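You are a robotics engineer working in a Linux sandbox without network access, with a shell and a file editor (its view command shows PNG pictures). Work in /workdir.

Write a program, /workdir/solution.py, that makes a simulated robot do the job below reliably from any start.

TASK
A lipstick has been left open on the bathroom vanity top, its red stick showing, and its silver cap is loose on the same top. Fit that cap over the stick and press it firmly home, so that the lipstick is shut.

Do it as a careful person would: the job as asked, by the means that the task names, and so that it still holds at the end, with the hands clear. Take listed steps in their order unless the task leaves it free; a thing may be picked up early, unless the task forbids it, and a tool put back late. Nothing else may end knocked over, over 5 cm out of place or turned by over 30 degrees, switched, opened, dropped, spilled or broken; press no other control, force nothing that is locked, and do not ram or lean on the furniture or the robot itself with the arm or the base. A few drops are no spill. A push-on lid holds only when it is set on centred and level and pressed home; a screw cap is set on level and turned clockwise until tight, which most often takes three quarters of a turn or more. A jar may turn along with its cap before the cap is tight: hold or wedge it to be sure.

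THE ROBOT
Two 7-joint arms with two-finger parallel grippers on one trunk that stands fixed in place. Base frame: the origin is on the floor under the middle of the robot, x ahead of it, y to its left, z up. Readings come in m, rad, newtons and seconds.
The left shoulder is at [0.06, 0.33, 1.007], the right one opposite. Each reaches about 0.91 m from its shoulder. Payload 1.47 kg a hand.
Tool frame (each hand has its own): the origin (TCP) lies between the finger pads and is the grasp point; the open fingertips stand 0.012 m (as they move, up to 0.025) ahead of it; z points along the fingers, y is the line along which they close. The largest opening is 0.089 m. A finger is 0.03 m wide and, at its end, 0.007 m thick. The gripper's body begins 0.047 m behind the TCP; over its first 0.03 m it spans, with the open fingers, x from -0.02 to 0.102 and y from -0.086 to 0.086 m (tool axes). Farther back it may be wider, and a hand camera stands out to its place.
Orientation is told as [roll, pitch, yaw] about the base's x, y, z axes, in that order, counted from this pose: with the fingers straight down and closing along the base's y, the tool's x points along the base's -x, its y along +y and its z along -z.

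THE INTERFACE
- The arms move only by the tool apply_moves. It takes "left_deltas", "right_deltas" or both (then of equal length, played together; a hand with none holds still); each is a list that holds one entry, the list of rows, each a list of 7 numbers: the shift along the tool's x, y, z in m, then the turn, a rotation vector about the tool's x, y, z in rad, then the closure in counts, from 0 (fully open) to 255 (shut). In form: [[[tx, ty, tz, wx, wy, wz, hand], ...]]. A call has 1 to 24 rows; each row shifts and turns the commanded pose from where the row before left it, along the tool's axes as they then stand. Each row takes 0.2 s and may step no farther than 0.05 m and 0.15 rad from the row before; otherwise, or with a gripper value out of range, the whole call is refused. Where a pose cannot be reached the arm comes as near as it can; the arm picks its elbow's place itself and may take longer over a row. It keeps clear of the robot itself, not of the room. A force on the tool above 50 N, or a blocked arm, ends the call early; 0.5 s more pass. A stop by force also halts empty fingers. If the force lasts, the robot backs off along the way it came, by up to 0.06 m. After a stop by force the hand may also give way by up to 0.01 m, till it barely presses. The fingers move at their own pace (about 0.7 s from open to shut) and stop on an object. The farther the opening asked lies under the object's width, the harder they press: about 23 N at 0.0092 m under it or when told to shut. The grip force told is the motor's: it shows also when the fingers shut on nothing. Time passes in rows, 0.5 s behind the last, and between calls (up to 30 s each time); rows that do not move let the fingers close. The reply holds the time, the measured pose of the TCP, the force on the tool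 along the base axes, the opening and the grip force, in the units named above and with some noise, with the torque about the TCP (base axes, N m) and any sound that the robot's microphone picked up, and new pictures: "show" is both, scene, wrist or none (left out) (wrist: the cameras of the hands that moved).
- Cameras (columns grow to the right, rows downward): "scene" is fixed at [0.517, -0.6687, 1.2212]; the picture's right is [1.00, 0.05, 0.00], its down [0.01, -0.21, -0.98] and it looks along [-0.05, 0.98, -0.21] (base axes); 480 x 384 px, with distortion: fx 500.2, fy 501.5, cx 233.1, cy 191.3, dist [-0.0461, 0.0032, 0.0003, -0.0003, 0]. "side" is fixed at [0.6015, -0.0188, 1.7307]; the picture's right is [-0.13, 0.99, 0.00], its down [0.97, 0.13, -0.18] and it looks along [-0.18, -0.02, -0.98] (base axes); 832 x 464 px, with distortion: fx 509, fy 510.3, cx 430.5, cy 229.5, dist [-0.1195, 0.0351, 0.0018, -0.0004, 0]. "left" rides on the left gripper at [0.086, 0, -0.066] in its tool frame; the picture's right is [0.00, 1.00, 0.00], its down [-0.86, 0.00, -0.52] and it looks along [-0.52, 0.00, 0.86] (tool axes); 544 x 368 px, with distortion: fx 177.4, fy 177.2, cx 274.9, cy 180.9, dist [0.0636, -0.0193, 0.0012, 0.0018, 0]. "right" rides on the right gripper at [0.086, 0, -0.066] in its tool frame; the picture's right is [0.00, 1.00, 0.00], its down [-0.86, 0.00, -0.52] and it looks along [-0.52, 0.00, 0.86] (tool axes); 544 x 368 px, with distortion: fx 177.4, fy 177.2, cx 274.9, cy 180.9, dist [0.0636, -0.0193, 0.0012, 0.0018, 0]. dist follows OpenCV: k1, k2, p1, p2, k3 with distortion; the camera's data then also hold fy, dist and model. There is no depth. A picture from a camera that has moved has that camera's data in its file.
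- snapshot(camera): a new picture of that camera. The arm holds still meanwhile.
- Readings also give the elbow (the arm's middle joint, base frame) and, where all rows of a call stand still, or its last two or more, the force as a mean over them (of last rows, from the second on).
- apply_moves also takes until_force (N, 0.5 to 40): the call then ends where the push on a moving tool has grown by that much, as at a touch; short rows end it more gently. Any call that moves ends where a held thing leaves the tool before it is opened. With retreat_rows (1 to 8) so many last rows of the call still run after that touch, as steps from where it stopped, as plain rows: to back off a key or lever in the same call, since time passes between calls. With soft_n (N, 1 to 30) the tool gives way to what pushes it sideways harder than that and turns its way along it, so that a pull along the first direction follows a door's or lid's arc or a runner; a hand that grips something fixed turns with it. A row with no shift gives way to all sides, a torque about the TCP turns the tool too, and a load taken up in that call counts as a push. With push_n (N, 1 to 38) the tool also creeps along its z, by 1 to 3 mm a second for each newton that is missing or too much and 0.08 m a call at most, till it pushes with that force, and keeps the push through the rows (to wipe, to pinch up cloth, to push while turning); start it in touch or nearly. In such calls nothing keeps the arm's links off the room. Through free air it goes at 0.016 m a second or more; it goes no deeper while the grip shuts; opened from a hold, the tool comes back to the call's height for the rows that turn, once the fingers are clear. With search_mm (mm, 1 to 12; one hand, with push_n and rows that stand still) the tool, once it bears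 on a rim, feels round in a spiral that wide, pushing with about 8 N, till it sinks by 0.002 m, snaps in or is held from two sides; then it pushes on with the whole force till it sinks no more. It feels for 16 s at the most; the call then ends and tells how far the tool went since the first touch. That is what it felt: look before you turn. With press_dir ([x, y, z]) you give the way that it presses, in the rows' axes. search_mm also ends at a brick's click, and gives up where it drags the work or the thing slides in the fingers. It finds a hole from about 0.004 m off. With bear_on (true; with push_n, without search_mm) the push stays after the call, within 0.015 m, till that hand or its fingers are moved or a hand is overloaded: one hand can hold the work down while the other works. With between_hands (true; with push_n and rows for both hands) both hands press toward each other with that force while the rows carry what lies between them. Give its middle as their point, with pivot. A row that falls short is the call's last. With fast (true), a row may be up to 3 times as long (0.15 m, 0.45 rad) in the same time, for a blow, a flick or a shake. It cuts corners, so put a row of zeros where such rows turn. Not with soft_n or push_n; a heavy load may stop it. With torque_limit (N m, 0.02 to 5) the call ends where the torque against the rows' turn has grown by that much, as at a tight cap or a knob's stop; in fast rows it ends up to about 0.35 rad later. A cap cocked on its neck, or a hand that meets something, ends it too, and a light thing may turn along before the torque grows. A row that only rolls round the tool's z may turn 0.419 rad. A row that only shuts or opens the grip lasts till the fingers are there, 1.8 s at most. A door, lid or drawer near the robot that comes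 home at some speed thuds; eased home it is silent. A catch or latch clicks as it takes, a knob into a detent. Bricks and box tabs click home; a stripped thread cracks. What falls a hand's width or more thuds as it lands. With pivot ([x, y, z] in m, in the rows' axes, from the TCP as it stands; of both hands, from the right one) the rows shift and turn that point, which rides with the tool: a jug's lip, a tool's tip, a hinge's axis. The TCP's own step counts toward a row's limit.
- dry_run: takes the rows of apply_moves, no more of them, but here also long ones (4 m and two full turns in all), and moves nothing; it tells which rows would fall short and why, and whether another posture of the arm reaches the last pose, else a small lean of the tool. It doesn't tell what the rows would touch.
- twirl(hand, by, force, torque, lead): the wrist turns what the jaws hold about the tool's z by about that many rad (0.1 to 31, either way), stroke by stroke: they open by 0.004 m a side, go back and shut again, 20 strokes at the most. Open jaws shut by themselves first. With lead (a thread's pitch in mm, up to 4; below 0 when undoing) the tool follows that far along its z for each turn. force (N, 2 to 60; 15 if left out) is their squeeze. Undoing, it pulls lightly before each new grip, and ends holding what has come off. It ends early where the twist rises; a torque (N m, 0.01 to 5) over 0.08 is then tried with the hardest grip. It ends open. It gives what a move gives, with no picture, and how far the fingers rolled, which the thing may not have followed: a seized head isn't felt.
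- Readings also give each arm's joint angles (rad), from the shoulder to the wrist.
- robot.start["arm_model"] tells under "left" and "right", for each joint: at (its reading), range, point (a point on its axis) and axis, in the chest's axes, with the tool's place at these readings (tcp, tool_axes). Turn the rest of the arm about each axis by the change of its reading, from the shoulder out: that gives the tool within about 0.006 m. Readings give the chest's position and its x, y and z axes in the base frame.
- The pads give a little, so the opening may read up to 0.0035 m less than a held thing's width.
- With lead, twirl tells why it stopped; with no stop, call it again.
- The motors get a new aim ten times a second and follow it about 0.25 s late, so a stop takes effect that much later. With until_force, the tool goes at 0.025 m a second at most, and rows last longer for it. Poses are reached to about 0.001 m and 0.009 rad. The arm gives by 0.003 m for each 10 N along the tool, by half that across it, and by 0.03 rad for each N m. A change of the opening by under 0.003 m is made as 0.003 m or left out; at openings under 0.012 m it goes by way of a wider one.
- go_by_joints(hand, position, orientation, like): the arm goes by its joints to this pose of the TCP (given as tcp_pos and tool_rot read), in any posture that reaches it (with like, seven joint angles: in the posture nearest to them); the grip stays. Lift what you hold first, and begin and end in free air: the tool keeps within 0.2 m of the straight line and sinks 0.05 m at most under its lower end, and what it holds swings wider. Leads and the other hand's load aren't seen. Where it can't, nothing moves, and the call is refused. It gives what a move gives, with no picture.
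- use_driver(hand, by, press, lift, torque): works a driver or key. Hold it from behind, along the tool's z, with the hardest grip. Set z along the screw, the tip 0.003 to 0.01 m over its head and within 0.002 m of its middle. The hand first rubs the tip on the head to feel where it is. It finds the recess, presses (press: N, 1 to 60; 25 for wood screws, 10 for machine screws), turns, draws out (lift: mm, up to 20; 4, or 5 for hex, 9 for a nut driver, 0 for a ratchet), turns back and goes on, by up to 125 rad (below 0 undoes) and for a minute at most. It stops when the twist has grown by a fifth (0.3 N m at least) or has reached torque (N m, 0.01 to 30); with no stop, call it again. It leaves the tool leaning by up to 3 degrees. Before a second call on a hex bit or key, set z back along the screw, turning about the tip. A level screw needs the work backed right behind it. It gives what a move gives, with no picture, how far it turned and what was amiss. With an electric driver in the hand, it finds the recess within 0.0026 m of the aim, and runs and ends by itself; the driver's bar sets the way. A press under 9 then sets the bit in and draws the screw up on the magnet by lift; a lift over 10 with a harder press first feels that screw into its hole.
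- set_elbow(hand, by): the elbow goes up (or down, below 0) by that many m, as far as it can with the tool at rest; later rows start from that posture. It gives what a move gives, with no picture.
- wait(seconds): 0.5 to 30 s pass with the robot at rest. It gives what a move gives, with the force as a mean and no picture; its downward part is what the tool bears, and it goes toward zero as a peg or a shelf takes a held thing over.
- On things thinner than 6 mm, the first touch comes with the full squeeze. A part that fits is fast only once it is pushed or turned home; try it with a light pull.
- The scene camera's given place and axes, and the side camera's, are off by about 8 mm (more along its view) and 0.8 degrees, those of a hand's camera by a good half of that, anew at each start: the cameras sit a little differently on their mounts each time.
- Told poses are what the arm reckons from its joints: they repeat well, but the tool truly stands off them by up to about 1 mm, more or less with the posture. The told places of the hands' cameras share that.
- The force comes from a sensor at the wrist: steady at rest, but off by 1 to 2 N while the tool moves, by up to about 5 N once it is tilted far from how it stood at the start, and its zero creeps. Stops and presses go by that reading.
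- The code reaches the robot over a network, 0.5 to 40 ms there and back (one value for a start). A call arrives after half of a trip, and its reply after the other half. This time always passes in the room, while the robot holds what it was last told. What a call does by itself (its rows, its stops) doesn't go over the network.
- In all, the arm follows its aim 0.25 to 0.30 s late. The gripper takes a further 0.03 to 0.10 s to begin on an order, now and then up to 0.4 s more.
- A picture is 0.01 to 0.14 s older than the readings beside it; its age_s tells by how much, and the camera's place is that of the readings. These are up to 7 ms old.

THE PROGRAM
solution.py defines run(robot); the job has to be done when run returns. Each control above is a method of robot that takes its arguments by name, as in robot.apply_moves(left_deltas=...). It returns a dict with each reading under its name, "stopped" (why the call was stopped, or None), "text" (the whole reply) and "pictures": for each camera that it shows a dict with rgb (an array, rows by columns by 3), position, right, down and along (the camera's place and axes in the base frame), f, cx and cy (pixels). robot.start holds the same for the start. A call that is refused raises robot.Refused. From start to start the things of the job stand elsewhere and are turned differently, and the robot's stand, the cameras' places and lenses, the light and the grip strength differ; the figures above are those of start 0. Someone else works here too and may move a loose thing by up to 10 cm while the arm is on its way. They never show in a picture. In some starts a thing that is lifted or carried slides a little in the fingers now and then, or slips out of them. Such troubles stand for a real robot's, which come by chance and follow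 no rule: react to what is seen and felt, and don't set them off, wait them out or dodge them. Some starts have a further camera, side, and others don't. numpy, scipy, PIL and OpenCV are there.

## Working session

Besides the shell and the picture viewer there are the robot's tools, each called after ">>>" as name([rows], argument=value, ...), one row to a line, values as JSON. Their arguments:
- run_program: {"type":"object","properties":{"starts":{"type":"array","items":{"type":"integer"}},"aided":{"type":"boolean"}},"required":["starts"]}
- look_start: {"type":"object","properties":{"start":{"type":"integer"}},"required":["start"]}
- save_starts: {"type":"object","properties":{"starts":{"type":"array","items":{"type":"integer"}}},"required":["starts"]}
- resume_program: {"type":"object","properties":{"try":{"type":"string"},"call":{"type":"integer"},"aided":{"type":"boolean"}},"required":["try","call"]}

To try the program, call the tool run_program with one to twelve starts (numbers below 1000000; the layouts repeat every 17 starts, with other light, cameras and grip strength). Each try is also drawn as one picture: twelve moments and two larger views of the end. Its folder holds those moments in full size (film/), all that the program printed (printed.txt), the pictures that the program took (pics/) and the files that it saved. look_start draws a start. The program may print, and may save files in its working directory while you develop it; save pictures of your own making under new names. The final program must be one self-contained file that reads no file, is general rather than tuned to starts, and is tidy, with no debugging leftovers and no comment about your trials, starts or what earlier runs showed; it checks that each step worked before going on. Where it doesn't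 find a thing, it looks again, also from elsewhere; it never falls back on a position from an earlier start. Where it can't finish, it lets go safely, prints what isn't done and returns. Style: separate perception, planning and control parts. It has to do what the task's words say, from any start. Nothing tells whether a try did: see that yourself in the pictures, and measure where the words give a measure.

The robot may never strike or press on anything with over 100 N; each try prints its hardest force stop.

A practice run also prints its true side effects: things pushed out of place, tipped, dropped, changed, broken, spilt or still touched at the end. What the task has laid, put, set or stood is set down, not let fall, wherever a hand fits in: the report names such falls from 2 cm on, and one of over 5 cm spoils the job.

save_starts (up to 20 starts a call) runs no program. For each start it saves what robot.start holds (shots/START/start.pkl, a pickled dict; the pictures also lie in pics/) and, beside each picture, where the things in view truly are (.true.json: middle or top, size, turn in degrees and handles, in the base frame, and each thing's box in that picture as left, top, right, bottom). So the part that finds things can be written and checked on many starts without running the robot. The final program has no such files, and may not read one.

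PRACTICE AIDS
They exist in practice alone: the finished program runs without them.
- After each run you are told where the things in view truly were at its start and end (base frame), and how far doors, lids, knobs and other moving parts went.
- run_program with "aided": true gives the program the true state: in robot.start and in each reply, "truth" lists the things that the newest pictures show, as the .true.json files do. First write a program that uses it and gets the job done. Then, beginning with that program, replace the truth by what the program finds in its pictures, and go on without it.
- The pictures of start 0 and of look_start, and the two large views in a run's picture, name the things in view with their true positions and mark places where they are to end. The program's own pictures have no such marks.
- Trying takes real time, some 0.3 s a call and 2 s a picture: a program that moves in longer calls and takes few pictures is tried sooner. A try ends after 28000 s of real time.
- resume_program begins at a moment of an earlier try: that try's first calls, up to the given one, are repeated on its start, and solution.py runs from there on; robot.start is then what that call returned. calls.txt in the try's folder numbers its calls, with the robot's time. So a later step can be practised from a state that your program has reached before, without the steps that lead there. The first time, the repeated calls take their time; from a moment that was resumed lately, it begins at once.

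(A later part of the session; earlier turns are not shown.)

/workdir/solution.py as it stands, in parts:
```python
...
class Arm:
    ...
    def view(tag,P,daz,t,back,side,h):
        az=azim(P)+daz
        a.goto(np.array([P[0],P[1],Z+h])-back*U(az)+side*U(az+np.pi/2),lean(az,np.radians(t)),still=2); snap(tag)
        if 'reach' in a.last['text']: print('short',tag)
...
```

View /workdir/view/a.png

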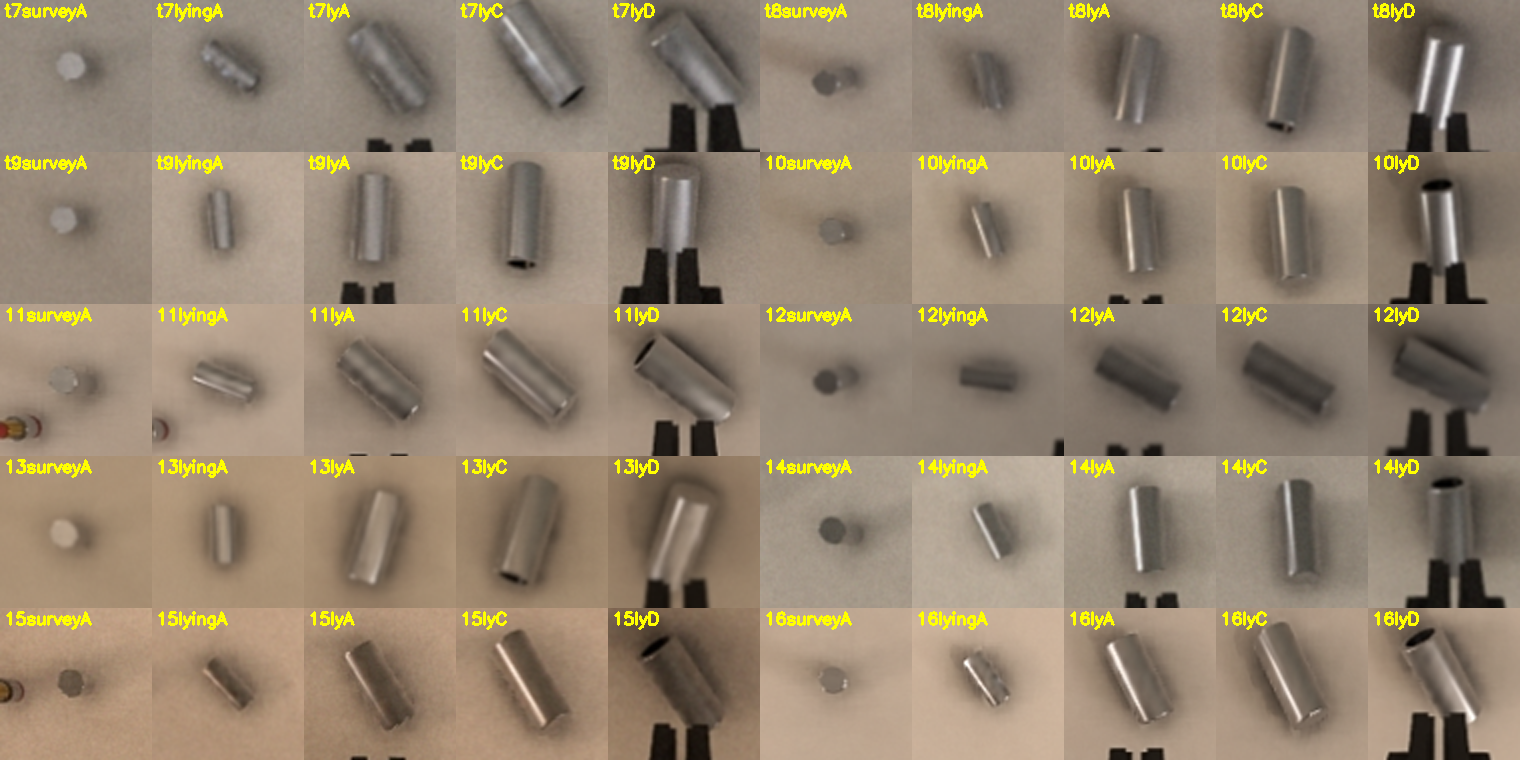

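```bash
cd /workdir/dev; mkdir -p src; cat > src/p0_head.py <<'E'
"""Shut an open lipstick: fit its cap over the stick and press it home.

The right hand does the work, leaning outward for reach with its camera on top.
The file has four parts: perception, planning, control and the job itself.
Lengths are in metres, angles in radians, and places in the robot's base frame.
"""
from dataclasses import dataclass, field
from functools import cached_property
from itertools import product

import cv2
import numpy as np
from scipy.optimize import least_squares
from scipy.spatial.transform import Rotation

UP = np.array([0.0, 0.0, 1.0])

# The two things. A profile lists (height above the foot, radius) of a round part.
RADIUS = 0.0105
CAP_LENGTH = 0.047
LIPSTICK_LENGTH = 0.066
SLEEVE_TOP = 0.0457
SHOULDER = 0.026
STICK_MIDDLE = 0.054
BORE_RADIUS = 0.0075
STICK = ((SLEEVE_TOP, 0.0056), (0.058, 0.0056), (LIPSTICK_LENGTH, 0.0018))
CAP = ((0.0, RADIUS), (CAP_LENGTH, RADIUS))
CAP_TOP = ((CAP_LENGTH, RADIUS),)
CAP_MOUTH = ((0.0, RADIUS),)


class Setback(Exception):
    """A step did not work out; the job looks again and takes it from there."""


def unit(vector):
    return vector / np.maximum(np.linalg.norm(vector, axis=-1, keepdims=True), 1e-12)


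def heading(azimuth):
    """The level unit vector (or vectors) of an azimuth."""
    return np.stack([np.cos(azimuth), np.sin(azimuth), np.zeros_like(azimuth)], axis=-1)


def level(vector):
    return vector * (1.0 - UP)


def apart(first, second):
    """The distance of two places, seen from above."""
    return float(np.linalg.norm(level(first - second)))


E
cat > src/p1_view.py <<'E'
# ======================================================================================
# Perception
# ======================================================================================

class View:
    """A picture of the hand's camera, with the geometry and edge maps to measure in it."""

    def __init__(self, picture, mount):
        self.rgb = picture["rgb"].astype(np.float32)
        told = np.column_stack([picture["right"], picture["down"], picture["along"]])
        self.told_axes = Rotation.from_matrix(told).as_matrix()
        self.told_eye = np.asarray(picture["position"], float)
        self.focal = np.array([picture["f"], picture.get("fy", picture["f"])])
        self.centre = np.array([picture["cx"], picture["cy"]])
        self.distortion = np.asarray(picture.get("dist", np.zeros(5)), float)
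        self.remount(mount)

    def remount(self, mount):
        """Apply the camera's error on its mount: a rotation vector and a shift."""
        self.axes = self.told_axes @ Rotation.from_rotvec(mount[:3]).as_matrix()
        self.eye = self.told_eye + self.told_axes @ mount[3:6]
        self.zoom = 1 + mount[6]

    def depth(self, points):
        return (points - self.eye) @ self.axes[:, 2]

    def project(self, points):
        local = (points - self.eye) @ self.axes
        depth = np.maximum(local[..., 2], 1e-3)
        x, y = local[..., 0] / depth, local[..., 1] / depth
        k1, k2, p1, p2, k3 = self.distortion
        r2 = np.minimum(x * x + y * y, 3.5)
        radial = 1 + r2 * (k1 + r2 * (k2 + r2 * k3))
        bent = np.stack([x * radial + 2 * p1 * x * y + p2 * (r2 + 2 * x * x),
                         y * radial + 2 * p2 * x * y + p1 * (r2 + 2 * y * y)], axis=-1)
        return bent * self.focal * self.zoom + self.centre

    def ray(self, pixel):
        bent = (np.asarray(pixel, float) - self.centre) / (self.focal * self.zoom)
        flat = cv2.undistortPoints(bent.reshape(1, 1, 2), np.eye(3), self.distortion)
        return unit(self.axes @ np.append(flat.ravel(), 1.0))

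    def cast(self, pixel, height):
        """Where a pixel's ray meets the level plane at that height."""
        ray = self.ray(pixel)
        return self.eye + ray * (height - self.eye[2]) / min(ray[2], -1e-3)

    def contains(self, pixels, margin=4):
        rows, columns = self.rgb.shape[:2]
        return np.all((pixels > margin) & (pixels < (columns - margin, rows - margin)), axis=-1)

    @cached_property
    def balanced(self):
        """The colours in units of the pale top, which fills the brighter half of the view."""
        pixels = self.rgb[::4, ::4].reshape(-1, 3)
        brightness = pixels.sum(axis=1)
        return self.rgb / np.median(pixels[brightness >= np.median(brightness)], axis=0)

    @cached_property
    def grey(self):
        """Brightness, without the thin glints of polished edges."""
        grey = cv2.GaussianBlur(self.balanced.mean(axis=2), (0, 0), 0.5)
        return cv2.morphologyEx(grey, cv2.MORPH_OPEN, np.ones((3, 3), np.uint8))

    @cached_property
    def red(self):
        """Redness, weighed so that gold, silver and the top all come out near zero."""
        return self.balanced @ np.array([1.0, -1.35, 0.35], np.float32)

    @cached_property
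    def grey_edges(self):
        return EdgeMap(self.grey, floor=0.004, signed=False)

    @cached_property
    def red_edges(self):
        return EdgeMap(self.red, floor=0.015, signed=True)


def sample(image, pixels):
    """The image's values at an array of (column, row) places; zero outside of it."""
    flat = pixels.reshape(-1, 2).astype(np.float32)
    width = 1024
    grid = np.resize(flat, (-(-len(flat) // width), width, 2))
    values = cv2.remap(image, grid, None, cv2.INTER_LINEAR)
    return values.reshape(-1, *image.shape[2:])[:len(flat)].reshape(pixels.shape[:-1] + image.shape[2:])


@dataclass
class Outline:
    """Points of a model's edges in a picture, their outward normals and lengths."""
    pixels: np.ndarray
    normals: np.ndarray
    lengths: np.ndarray

    def where(self, wanted):
        return Outline(self.pixels, self.normals, self.lengths * wanted)


def outline(view, profile, foot, axis=UP, count=36):
    """The edges that a convex round part shows; foot and axis may be arrays of poses."""
    heights, radii = np.array(profile).T
    foot, axis = (v[..., None, :] for v in np.broadcast_arrays(foot, axis))
    eye_height = np.sum((view.eye - foot) * axis, axis=-1)
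    outward = view.eye - foot - eye_height[..., None] * axis
    distance = np.maximum(np.linalg.norm(outward, axis=-1), 1e-6)
    near = unit(outward + 1e-9)
    across = np.cross(axis, near)

    def surface(height, radius, angle):
        spoke = np.cos(angle)[..., None] * near + np.sin(angle)[..., None] * across
        return foot + np.asarray(height)[..., None] * axis + np.asarray(radius)[..., None] * spoke

    # A band of the surface faces the camera where the cosine of the angle passes its limit.
    slopes = np.diff(radii) / np.diff(heights)
    walls = [(r + s * (eye_height - h)) / distance for h, r, s in zip(heights, radii, slopes)]
    limits = [np.where(eye_height < heights[0], -2, 2), *walls,
              np.where(eye_height > heights[-1], -2, 2)]
    steps = np.linspace(0, 2 * np.pi, count + 1)
    cosines = np.cos(steps[:-1] + np.pi / count)
    lines = []
    for k, (height, radius) in enumerate(profile):
        below, above = cosines > limits[k], cosines > limits[k + 1]
        lines.append((surface(height, radius, steps), below != above))
    part = np.linspace(0, 1, count // 4 + 1)
    for (k, limit), side in product(enumerate(walls), (1, -1)):
        angle = side * np.arccos(np.clip(limit, -1, 1))
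        lines.append((surface(heights[k] + part * (heights[k + 1] - heights[k]),
                              radii[k] + part * (radii[k + 1] - radii[k]), angle), np.abs(limit) < 1))

    pixels, tangents, lengths = [], [], []
    for points, seen in lines:
        corners = view.project(points)
        pixels.append((corners[..., 1:, :] + corners[..., :-1, :]) / 2)
        tangents.append(np.diff(corners, axis=-2))
        lengths.append(np.linalg.norm(tangents[-1], axis=-1) * seen)
    pixels = np.concatenate(pixels, axis=-2)
    normals = unit(np.concatenate(tangents, axis=-2)[..., ::-1] * (1, -1))
    middle = view.project(foot + heights.mean() * axis)
    normals *= np.sign(np.sum(normals * (pixels - middle), axis=-1, keepdims=True))
    return Outline(pixels, normals, np.concatenate(lengths, axis=-1))


@dataclass
class Match:
    """How an outline had to be shifted and widened (pixels), and how well it then fits (0 to 1)."""
    shift: np.ndarray
    swell: float
    score: float


class EdgeMap:
    """The gradient of one channel. A signed map only counts edges that are higher inside."""

    def __init__(self, image, floor, signed):
        smooth = cv2.GaussianBlur(image, (0, 0), 0.7)
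        self.gradient = np.dstack([cv2.Scharr(smooth, cv2.CV_32F, dx, 1 - dx) / 32 for dx in (1, 0)])
        grain = float(np.median(np.linalg.norm(self.gradient[::3, ::3], axis=2)))
        self.floor = max(floor, 1.5 * grain)
        self.signed = signed

    def steepness(self, pixels, normals):
        inward = -np.sum(sample(self.gradient, pixels) * normals, axis=-1)
        return inward if self.signed else np.abs(inward)

    def score(self, edges, shift=0.0):
        """The share of an outline that lies on edges which run its way."""
        gradient = sample(self.gradient, edges.pixels + shift)
        inward = -np.sum(gradient * edges.normals, axis=-1)
        power = np.sum(gradient ** 2, axis=-1)
        agreeing = inward * np.abs(inward) if self.signed else 2 * inward ** 2 - power
        evidence = agreeing / (power + self.floor ** 2)
        return np.sum(evidence * edges.lengths, axis=-1) / np.maximum(edges.lengths.sum(axis=-1), 1e-6)

    def match(self, edges, reach):
        """Slide an outline by up to reach pixels onto the picture's edges, to a fraction of a pixel."""
        seen = edges.lengths > 0
        edges = Outline(edges.pixels[seen], edges.normals[seen], edges.lengths[seen])
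        span = np.arange(-reach, reach + 0.5)
        shifts = np.stack(np.meshgrid(span, span), axis=-1).reshape(-1, 1, 2)
        fit = np.append(shifts[np.argmax(self.score(edges, shifts)), 0], 0.0)
        design = np.column_stack([edges.normals, np.ones(len(edges.normals))])
        offsets = np.linspace(-2.5, 2.5, 21)[:, None]
        for spread in (2.0, 1.0, 0.6, 0.5, 0.5):
            probes = edges.pixels + fit[:2] + (fit[2] + offsets)[..., None] * edges.normals
            steepness = self.steepness(probes, edges.normals)
            peak = np.maximum(steepness.max(axis=0), 1e-6)
            crest = np.maximum(steepness - 0.6 * peak, 0) + 1e-9
            misses = np.sum(crest * offsets, axis=0) / crest.sum(axis=0)
            trust = edges.lengths / (1 + (2 * self.floor / peak) ** 2) / (1 + (misses / spread) ** 2)
            weighted = design.T * trust
            fit += np.linalg.solve(weighted @ design + 0.05 * np.eye(3), weighted @ misses)
        return Match(fit[:2], fit[2], float(self.score(edges, fit[:2] + fit[2] * edges.normals)))


E
cat > load.py <<'E'
import pickle,glob,numpy as np,os
np.set_printoptions(precision=2,suppress=True,linewidth=220)
H=os.path.dirname(os.path.abspath(__file__))
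def source(upto='p9'): return ''.join(open(f).read() for f in sorted(glob.glob(H+'/src/p*.py')) if os.path.basename(f)[:2]<=upto)
exec(compile(source(),'sol','exec'),globals())
def log(d): return pickle.load(open(glob.glob(f'{H}/../runs/{d}')[0]+'/log.pkl','rb'))
def foot(l,n):
    t=l['truth'][n]; return np.array([*t['centre'][:2],0.86])
E
cat > t1.py <<'E'
from load import *
import sys
for s in range(7,17):
    L=log(f'006_start{s}'); by={l['tag']:l for l in L}
    lip=foot(L[0],'lipstick'); cap=foot(by['capA'],'lipstick cap')
    m=np.zeros(7); V={t:View(by[t]['pic'],m) for t in by}
    lt=['surveyA','surveyB']+[f'cal{k}' for k in range(6)]; ct=['capA','capB','low','at']
    x=np.r_[m,lip,cap[:2]]
    for it in range(3):
        obs=[]
        for t in lt+(ct if it else []):
            v=V[t]; v.remount(x[:7]); isl=t in lt
            f=x[7:10] if isl else np.r_[x[10:12],x[9]]; h=STICK_MIDDLE if isl else CAP_LENGTH
            M=(v.red_edges if isl else v.grey_edges).match(outline(v,STICK if isl else CAP_TOP,f),14 if it==0 else 5)
            obs.append((t,isl,h,v.project(f+h*UP)+M.shift,M))
        def res(x,use):
            r=[]
            for t,isl,h,px,M in obs:
                V[t].remount(x[:7]); f=x[7:10] if isl else np.r_[x[10:12],x[9]]
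                r.append((V[t].project(f+h*UP)-px)/0.25)
            return np.r_[np.ravel(r),x[:3]/0.012,x[3:6]/[.005,.005,.008],x[6]/float(sys.argv[1]),(x[10:12]-cap[:2])/1]
        S=least_squares(res,x,args=(0,),x_scale=1e-3,loss='soft_l1'); x=S.x
    cov=np.linalg.inv(S.jac.T@S.jac)
    print(s,'mount',x[:7]*1e3,'lip',(x[7:10]-lip)*1e3,'cap',(x[10:12]-cap[:2])*1e3,'rms %.2f'%(0.25*np.sqrt(np.mean(S.fun[:2*len(obs)]**2))))
    if len(sys.argv)>2: print('    sc',np.array([o[4].score for o in obs]),'sw',np.array([o[4].swell for o in obs]))
print('sd',np.sqrt(np.diag(cov))*1e3)
E
python3 t1.py 0.03; python3 t1.py 1e-5 v
```

```text
7 mount [-2.17  1.86  1.89 -5.18  4.82 14.2   0.69] lip [-1.37 -1.21 -0.08] cap [-1.16 -1.13] rms 1.05
8 mount [11.11 -4.38  3.87  1.62 -0.46 -1.11  4.1 ] lip [-0.12  0.79 -2.13] cap [0.41 1.15] rms 0.18
9 mount [-3.25  9.   -0.83  1.66  4.61 -2.67  3.11] lip [0.3  0.75 0.21] cap [0.19 0.64] rms 0.49
10 mount [  1.93   3.08  -0.69   1.34  -0.39 -10.9   -0.69] lip [-0.37 -0.89 -1.96] cap [ 0.24 -0.3 ] rms 0.18
11 mount [10.   -5.86  4.27  0.5   0.09  6.99 -0.84] lip [-0.23  0.04 -1.25] cap [ 0.36 -0.07] rms 0.34
12 mount [-0.31 -4.06  3.45  2.82  1.39 -3.26  2.24] lip [-0.57 -1.39 -1.38] cap [-0.29 -1.07] rms 0.25
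13 mount [ 5.01  2.64  3.48  0.1  -2.51  9.13  5.03] lip [-0.93  0.88 -3.12] cap [-0.81  1.25] rms 0.25
14 mount [ 2.5   1.25  2.83 -3.66  3.54 -6.55  8.81] lip [-1.39 -1.19 -0.62] cap [-1.13 -1.24] rms 0.35
15 mount [ -1.95  -7.97 -10.48   1.     0.21   0.95  14.61] lip [-2.13 -0.5  -1.77] cap [-1.85 -0.62] rms 0.22
16 mount [ 0.6   6.84 -7.91  0.05  1.49  1.36  8.53] lip [ 0.37 -1.08 -1.71] cap [ 0.9 -0.7] rms 0.21
sd [2.77 2.18 2.23 0.51 0.66 1.01 5.64 0.41 0.45 0.68 0.45 0.43]
7 mount [-2.5   2.13  1.86 -5.2   4.74 14.3   0.  ] lip [-1.33 -1.2  -0.14] cap [-1.12 -1.12] rms 1.04
    sc [0.46 0.94 0.94 0.94 0.88 0.32 0.88 0.95 0.93 0.93 0.95 0.74] sw [-0.29 -0.59 -0.74 -0.94 -2.02 -1.27 -0.53 -0.44 -0.9  -0.94 -1.22 -1.85]
8 mount [10.13 -3.79  3.91  1.57 -0.65 -0.46  0.  ] lip [-0.06  0.78 -2.28] cap [0.46 1.17] rms 0.18
    sc [0.96 0.96 0.94 0.94 0.95 0.83 0.95 0.97 0.8  0.96 0.96 0.94] sw [-0.45 -0.68 -0.56 -0.56 -0.33 -2.54 -0.07 -0.33 -0.35 -1.01 -1.1  -0.84]
9 mount [-4.09  9.16 -0.84  1.65  4.46 -2.2   0.  ] lip [0.33 0.76 0.15] cap [0.25 0.67] rms 0.50
    sc [0.95 0.94 0.94 0.93 0.87 0.39 0.93 0.95 0.93 0.94 0.87 0.72] sw [-0.43 -0.62 -0.56 -0.89 -1.14 -0.51 -0.5  -0.55 -1.09 -0.99 -1.07 -0.98]
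10 mount [  2.03   2.94  -0.67   1.36  -0.37 -11.02  -0.  ] lip [-0.38 -0.89 -1.94] cap [ 0.23 -0.3 ] rms 0.18
    sc [0.96 0.97 0.95 0.96 0.96 0.84 0.93 0.96 0.72 0.97 0.98 0.94] sw [-0.47 -0.78 -0.44 -0.74 -0.27 -2.73 -0.38 -0.48  0.07 -0.96 -0.85 -0.94]
11 mount [ 9.89 -6.11  4.35  0.53  0.08  6.88 -0.  ] lip [-0.23  0.03 -1.26] cap [ 0.35 -0.08] rms 0.35
    sc [0.96 0.95 0.96 0.96 0.95 0.72 0.96 0.97 0.75 0.97 0.95 0.92] sw [-0.38 -0.36 -0.27 -0.5  -0.34 -2.44 -0.27 -0.34 -0.46 -1.03 -1.   -1.  ]
12 mount [-0.82 -3.7   3.44  2.78  1.28 -2.84  0.  ] lip [-0.54 -1.38 -1.54] cap [-0.26 -1.05] rms 0.25
    sc [0.94 0.96 0.93 0.93 0.92 0.6  0.92 0.96 0.94 0.96 0.96 0.96] sw [-0.52 -0.67 -0.77 -1.09 -0.86 -2.16 -0.47 -0.57 -0.46 -0.96 -1.03 -1.12]
13 mount [ 3.5   2.84  3.36  0.11 -2.79  9.89  0.  ] lip [-0.86  0.9  -3.33] cap [-0.72  1.26] rms 0.25
    sc [0.96 0.91 0.93 0.93 0.91 0.68 0.9  0.95 0.9  0.95 0.95 0.89] sw [-0.36 -0.6  -0.59 -1.21 -1.18 -2.18 -0.81 -0.58 -1.05 -1.08 -1.32 -1.47]
14 mount [ 3.41  3.69  1.75 -4.02  3.62 -5.3   0.  ] lip [-1.35 -1.13 -0.53] cap [-1.01 -1.14] rms 0.40
    sc [0.94 0.95 0.95 0.95 0.95 0.71 0.94 0.96 0.96 0.99 0.98 0.94] sw [-0.46 -0.49 -1.09 -0.68 -1.25 -2.27 -0.89 -0.25 -0.39 -0.93 -0.78 -1.04]
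15 mount [ -1.31  -5.58 -11.62   0.7    0.17   3.14   0.  ] lip [-1.99 -0.44 -1.98] cap [-1.64 -0.56] rms 0.49
    sc [0.96 0.93 0.95 0.95 0.94 0.46 0.94 0.96 0.97 0.98 0.98 0.92] sw [-0.34 -0.38 -0.67 -0.61 -0.86 -1.22 -0.33 -0.25 -0.45 -0.72 -0.75 -0.46]
16 mount [-1.35  8.01 -8.08 -0.09  1.02  2.67  0.  ] lip [ 0.53 -1.   -1.99] cap [ 1.13 -0.6 ] rms 0.23
    sc [0.96 0.95 0.94 0.95 0.94 0.81 0.95 0.97 0.8  0.97 0.97 0.97] sw [-0.36 -0.78 -0.78 -0.74 -0.55 -2.71 -0.19 -0.28 -0.12 -0.87 -0.99 -0.6 ]
sd [2.52 2.06 2.26 0.5  0.53 0.62 0.01 0.37 0.4  0.71 0.42 0.38]
```

```bash
cd /workdir; ls; ls dev dev/src runs | head -100; cat dev/src/p0_head.py dev/src/p1_view.py
```

```text
dev
pics
runs
shots
solution.py
start0
view
dev:
crop.py
crop2.py
crop3.py
dims.py
dims2.py
exp_base.py
geo.py
load.py
mont.py
src
t1.py

dev/src:
p0_head.py
p1_view.py

runs:
002_start0
003_start0
004_start1
004_start2
004_start3
004_start4
004_start5
004_start6
005_start5
006_start10
006_start11
006_start12
006_start13
006_start14
006_start15
006_start16
006_start7
006_start8
006_start9
"""Shut an open lipstick: fit its cap over the stick and press it home.

The right hand does the work, leaning outward for reach with its camera on top.
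The file has four parts: perception, planning, control and the job itself.
Lengths are in metres, angles in radians, and places in the robot's base frame.
"""
from dataclasses import dataclass, field
from functools import cached_property
from itertools import product

import cv2
import numpy as np
from scipy.optimize import least_squares
from scipy.spatial.transform import Rotation

UP = np.array([0.0, 0.0, 1.0])

# The two things. A profile lists (height above the foot, radius) of a round part.
RADIUS = 0.0105
CAP_LENGTH = 0.047
LIPSTICK_LENGTH = 0.066
SLEEVE_TOP = 0.0457
SHOULDER = 0.026
STICK_MIDDLE = 0.054
BORE_RADIUS = 0.0075
STICK = ((SLEEVE_TOP, 0.0056), (0.058, 0.0056), (LIPSTICK_LENGTH, 0.0018))
CAP = ((0.0, RADIUS), (CAP_LENGTH, RADIUS))
CAP_TOP = ((CAP_LENGTH, RADIUS),)
CAP_MOUTH = ((0.0, RADIUS),)


class Setback(Exception):
    """A step did not work out; the job looks again and takes it from there."""


def unit(vector):
    return vector / np.maximum(np.linalg.norm(vector, axis=-1, keepdims=True), 1e-12)


def heading(azimuth):
    """The level unit vector (or vectors) of an azimuth."""
    return np.stack([np.cos(azimuth), np.sin(azimuth), np.zeros_like(azimuth)], axis=-1)


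def level(vector):
    return vector * (1.0 - UP)


def apart(first, second):
    """The distance of two places, seen from above."""
    return float(np.linalg.norm(level(first - second)))


# ======================================================================================
# Perception
# ======================================================================================

class View:
    """A picture of the hand's camera, with the geometry and edge maps to measure in it."""

    def __init__(self, picture, mount):
        self.rgb = picture["rgb"].astype(np.float32)
        told = np.column_stack([picture["right"], picture["down"], picture["along"]])
        self.told_axes = Rotation.from_matrix(told).as_matrix()
        self.told_eye = np.asarray(picture["position"], float)
        self.focal = np.array([picture["f"], picture.get("fy", picture["f"])])
        self.centre = np.array([picture["cx"], picture["cy"]])
        self.distortion = np.asarray(picture.get("dist", np.zeros(5)), float)
        self.remount(mount)

    def remount(self, mount):
        """Apply the camera's error on its mount: a rotation vector and a shift."""
        self.axes = self.told_axes @ Rotation.from_rotvec(mount[:3]).as_matrix()
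        self.eye = self.told_eye + self.told_axes @ mount[3:6]
        self.zoom = 1 + mount[6]

    def depth(self, points):
        return (points - self.eye) @ self.axes[:, 2]

    def project(self, points):
        local = (points - self.eye) @ self.axes
        depth = np.maximum(local[..., 2], 1e-3)
        x, y = local[..., 0] / depth, local[..., 1] / depth
        k1, k2, p1, p2, k3 = self.distortion
        r2 = np.minimum(x * x + y * y, 3.5)
        radial = 1 + r2 * (k1 + r2 * (k2 + r2 * k3))
        bent = np.stack([x * radial + 2 * p1 * x * y + p2 * (r2 + 2 * x * x),
                         y * radial + 2 * p2 * x * y + p1 * (r2 + 2 * y * y)], axis=-1)
        return bent * self.focal * self.zoom + self.centre

    def ray(self, pixel):
        bent = (np.asarray(pixel, float) - self.centre) / (self.focal * self.zoom)
        flat = cv2.undistortPoints(bent.reshape(1, 1, 2), np.eye(3), self.distortion)
        return unit(self.axes @ np.append(flat.ravel(), 1.0))

    def cast(self, pixel, height):
        """Where a pixel's ray meets the level plane at that height."""
        ray = self.ray(pixel)
        return self.eye + ray * (height - self.eye[2]) / min(ray[2], -1e-3)

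    def contains(self, pixels, margin=4):
        rows, columns = self.rgb.shape[:2]
        return np.all((pixels > margin) & (pixels < (columns - margin, rows - margin)), axis=-1)

    @cached_property
    def balanced(self):
        """The colours in units of the pale top, which fills the brighter half of the view."""
        pixels = self.rgb[::4, ::4].reshape(-1, 3)
        brightness = pixels.sum(axis=1)
        return self.rgb / np.median(pixels[brightness >= np.median(brightness)], axis=0)

    @cached_property
    def grey(self):
        """Brightness, without the thin glints of polished edges."""
        grey = cv2.GaussianBlur(self.balanced.mean(axis=2), (0, 0), 0.5)
        return cv2.morphologyEx(grey, cv2.MORPH_OPEN, np.ones((3, 3), np.uint8))

    @cached_property
    def red(self):
        """Redness, weighed so that gold, silver and the top all come out near zero."""
        return self.balanced @ np.array([1.0, -1.35, 0.35], np.float32)

    @cached_property
    def grey_edges(self):
        return EdgeMap(self.grey, floor=0.004, signed=False)

    @cached_property
    def red_edges(self):
        return EdgeMap(self.red, floor=0.015, signed=True)


def sample(image, pixels):
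    """The image's values at an array of (column, row) places; zero outside of it."""
    flat = pixels.reshape(-1, 2).astype(np.float32)
    width = 1024
    grid = np.resize(flat, (-(-len(flat) // width), width, 2))
    values = cv2.remap(image, grid, None, cv2.INTER_LINEAR)
    return values.reshape(-1, *image.shape[2:])[:len(flat)].reshape(pixels.shape[:-1] + image.shape[2:])


@dataclass
class Outline:
    """Points of a model's edges in a picture, their outward normals and lengths."""
    pixels: np.ndarray
    normals: np.ndarray
    lengths: np.ndarray

    def where(self, wanted):
        return Outline(self.pixels, self.normals, self.lengths * wanted)


def outline(view, profile, foot, axis=UP, count=36):
    """The edges that a convex round part shows; foot and axis may be arrays of poses."""
    heights, radii = np.array(profile).T
    foot, axis = (v[..., None, :] for v in np.broadcast_arrays(foot, axis))
    eye_height = np.sum((view.eye - foot) * axis, axis=-1)
    outward = view.eye - foot - eye_height[..., None] * axis
    distance = np.maximum(np.linalg.norm(outward, axis=-1), 1e-6)
    near = unit(outward + 1e-9)
    across = np.cross(axis, near)

    def surface(height, radius, angle):
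        spoke = np.cos(angle)[..., None] * near + np.sin(angle)[..., None] * across
        return foot + np.asarray(height)[..., None] * axis + np.asarray(radius)[..., None] * spoke

    # A band of the surface faces the camera where the cosine of the angle passes its limit.
    slopes = np.diff(radii) / np.diff(heights)
    walls = [(r + s * (eye_height - h)) / distance for h, r, s in zip(heights, radii, slopes)]
    limits = [np.where(eye_height < heights[0], -2, 2), *walls,
              np.where(eye_height > heights[-1], -2, 2)]
    steps = np.linspace(0, 2 * np.pi, count + 1)
    cosines = np.cos(steps[:-1] + np.pi / count)
    lines = []
    for k, (height, radius) in enumerate(profile):
        below, above = cosines > limits[k], cosines > limits[k + 1]
        lines.append((surface(height, radius, steps), below != above))
    part = np.linspace(0, 1, count // 4 + 1)
    for (k, limit), side in product(enumerate(walls), (1, -1)):
        angle = side * np.arccos(np.clip(limit, -1, 1))
        lines.append((surface(heights[k] + part * (heights[k + 1] - heights[k]),
                              radii[k] + part * (radii[k + 1] - radii[k]), angle), np.abs(limit) < 1))

    pixels, tangents, lengths = [], [], []
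    for points, seen in lines:
        corners = view.project(points)
        pixels.append((corners[..., 1:, :] + corners[..., :-1, :]) / 2)
        tangents.append(np.diff(corners, axis=-2))
        lengths.append(np.linalg.norm(tangents[-1], axis=-1) * seen)
    pixels = np.concatenate(pixels, axis=-2)
    normals = unit(np.concatenate(tangents, axis=-2)[..., ::-1] * (1, -1))
    middle = view.project(foot + heights.mean() * axis)
    normals *= np.sign(np.sum(normals * (pixels - middle), axis=-1, keepdims=True))
    return Outline(pixels, normals, np.concatenate(lengths, axis=-1))


@dataclass
class Match:
    """How an outline had to be shifted and widened (pixels), and how well it then fits (0 to 1)."""
    shift: np.ndarray
    swell: float
    score: float


class EdgeMap:
    """The gradient of one channel. A signed map only counts edges that are higher inside."""

    def __init__(self, image, floor, signed):
        smooth = cv2.GaussianBlur(image, (0, 0), 0.7)
        self.gradient = np.dstack([cv2.Scharr(smooth, cv2.CV_32F, dx, 1 - dx) / 32 for dx in (1, 0)])
        grain = float(np.median(np.linalg.norm(self.gradient[::3, ::3], axis=2)))
        self.floor = max(floor, 1.5 * grain)
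        self.signed = signed

    def steepness(self, pixels, normals):
        inward = -np.sum(sample(self.gradient, pixels) * normals, axis=-1)
        return inward if self.signed else np.abs(inward)

    def score(self, edges, shift=0.0):
        """The share of an outline that lies on edges which run its way."""
        gradient = sample(self.gradient, edges.pixels + shift)
        inward = -np.sum(gradient * edges.normals, axis=-1)
        power = np.sum(gradient ** 2, axis=-1)
        agreeing = inward * np.abs(inward) if self.signed else 2 * inward ** 2 - power
        evidence = agreeing / (power + self.floor ** 2)
        return np.sum(evidence * edges.lengths, axis=-1) / np.maximum(edges.lengths.sum(axis=-1), 1e-6)

    def match(self, edges, reach):
        """Slide an outline by up to reach pixels onto the picture's edges, to a fraction of a pixel."""
        seen = edges.lengths > 0
        edges = Outline(edges.pixels[seen], edges.normals[seen], edges.lengths[seen])
        span = np.arange(-reach, reach + 0.5)
        shifts = np.stack(np.meshgrid(span, span), axis=-1).reshape(-1, 1, 2)
        fit = np.append(shifts[np.argmax(self.score(edges, shifts)), 0], 0.0)
        design = np.column_stack([edges.normals, np.ones(len(edges.normals))])
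        offsets = np.linspace(-2.5, 2.5, 21)[:, None]
        for spread in (2.0, 1.0, 0.6, 0.5, 0.5):
            probes = edges.pixels + fit[:2] + (fit[2] + offsets)[..., None] * edges.normals
            steepness = self.steepness(probes, edges.normals)
            peak = np.maximum(steepness.max(axis=0), 1e-6)
            crest = np.maximum(steepness - 0.6 * peak, 0) + 1e-9
            misses = np.sum(crest * offsets, axis=0) / crest.sum(axis=0)
            trust = edges.lengths / (1 + (2 * self.floor / peak) ** 2) / (1 + (misses / spread) ** 2)
            weighted = design.T * trust
            fit += np.linalg.solve(weighted @ design + 0.05 * np.eye(3), weighted @ misses)
        return Match(fit[:2], fit[2], float(self.score(edges, fit[:2] + fit[2] * edges.normals)))
```

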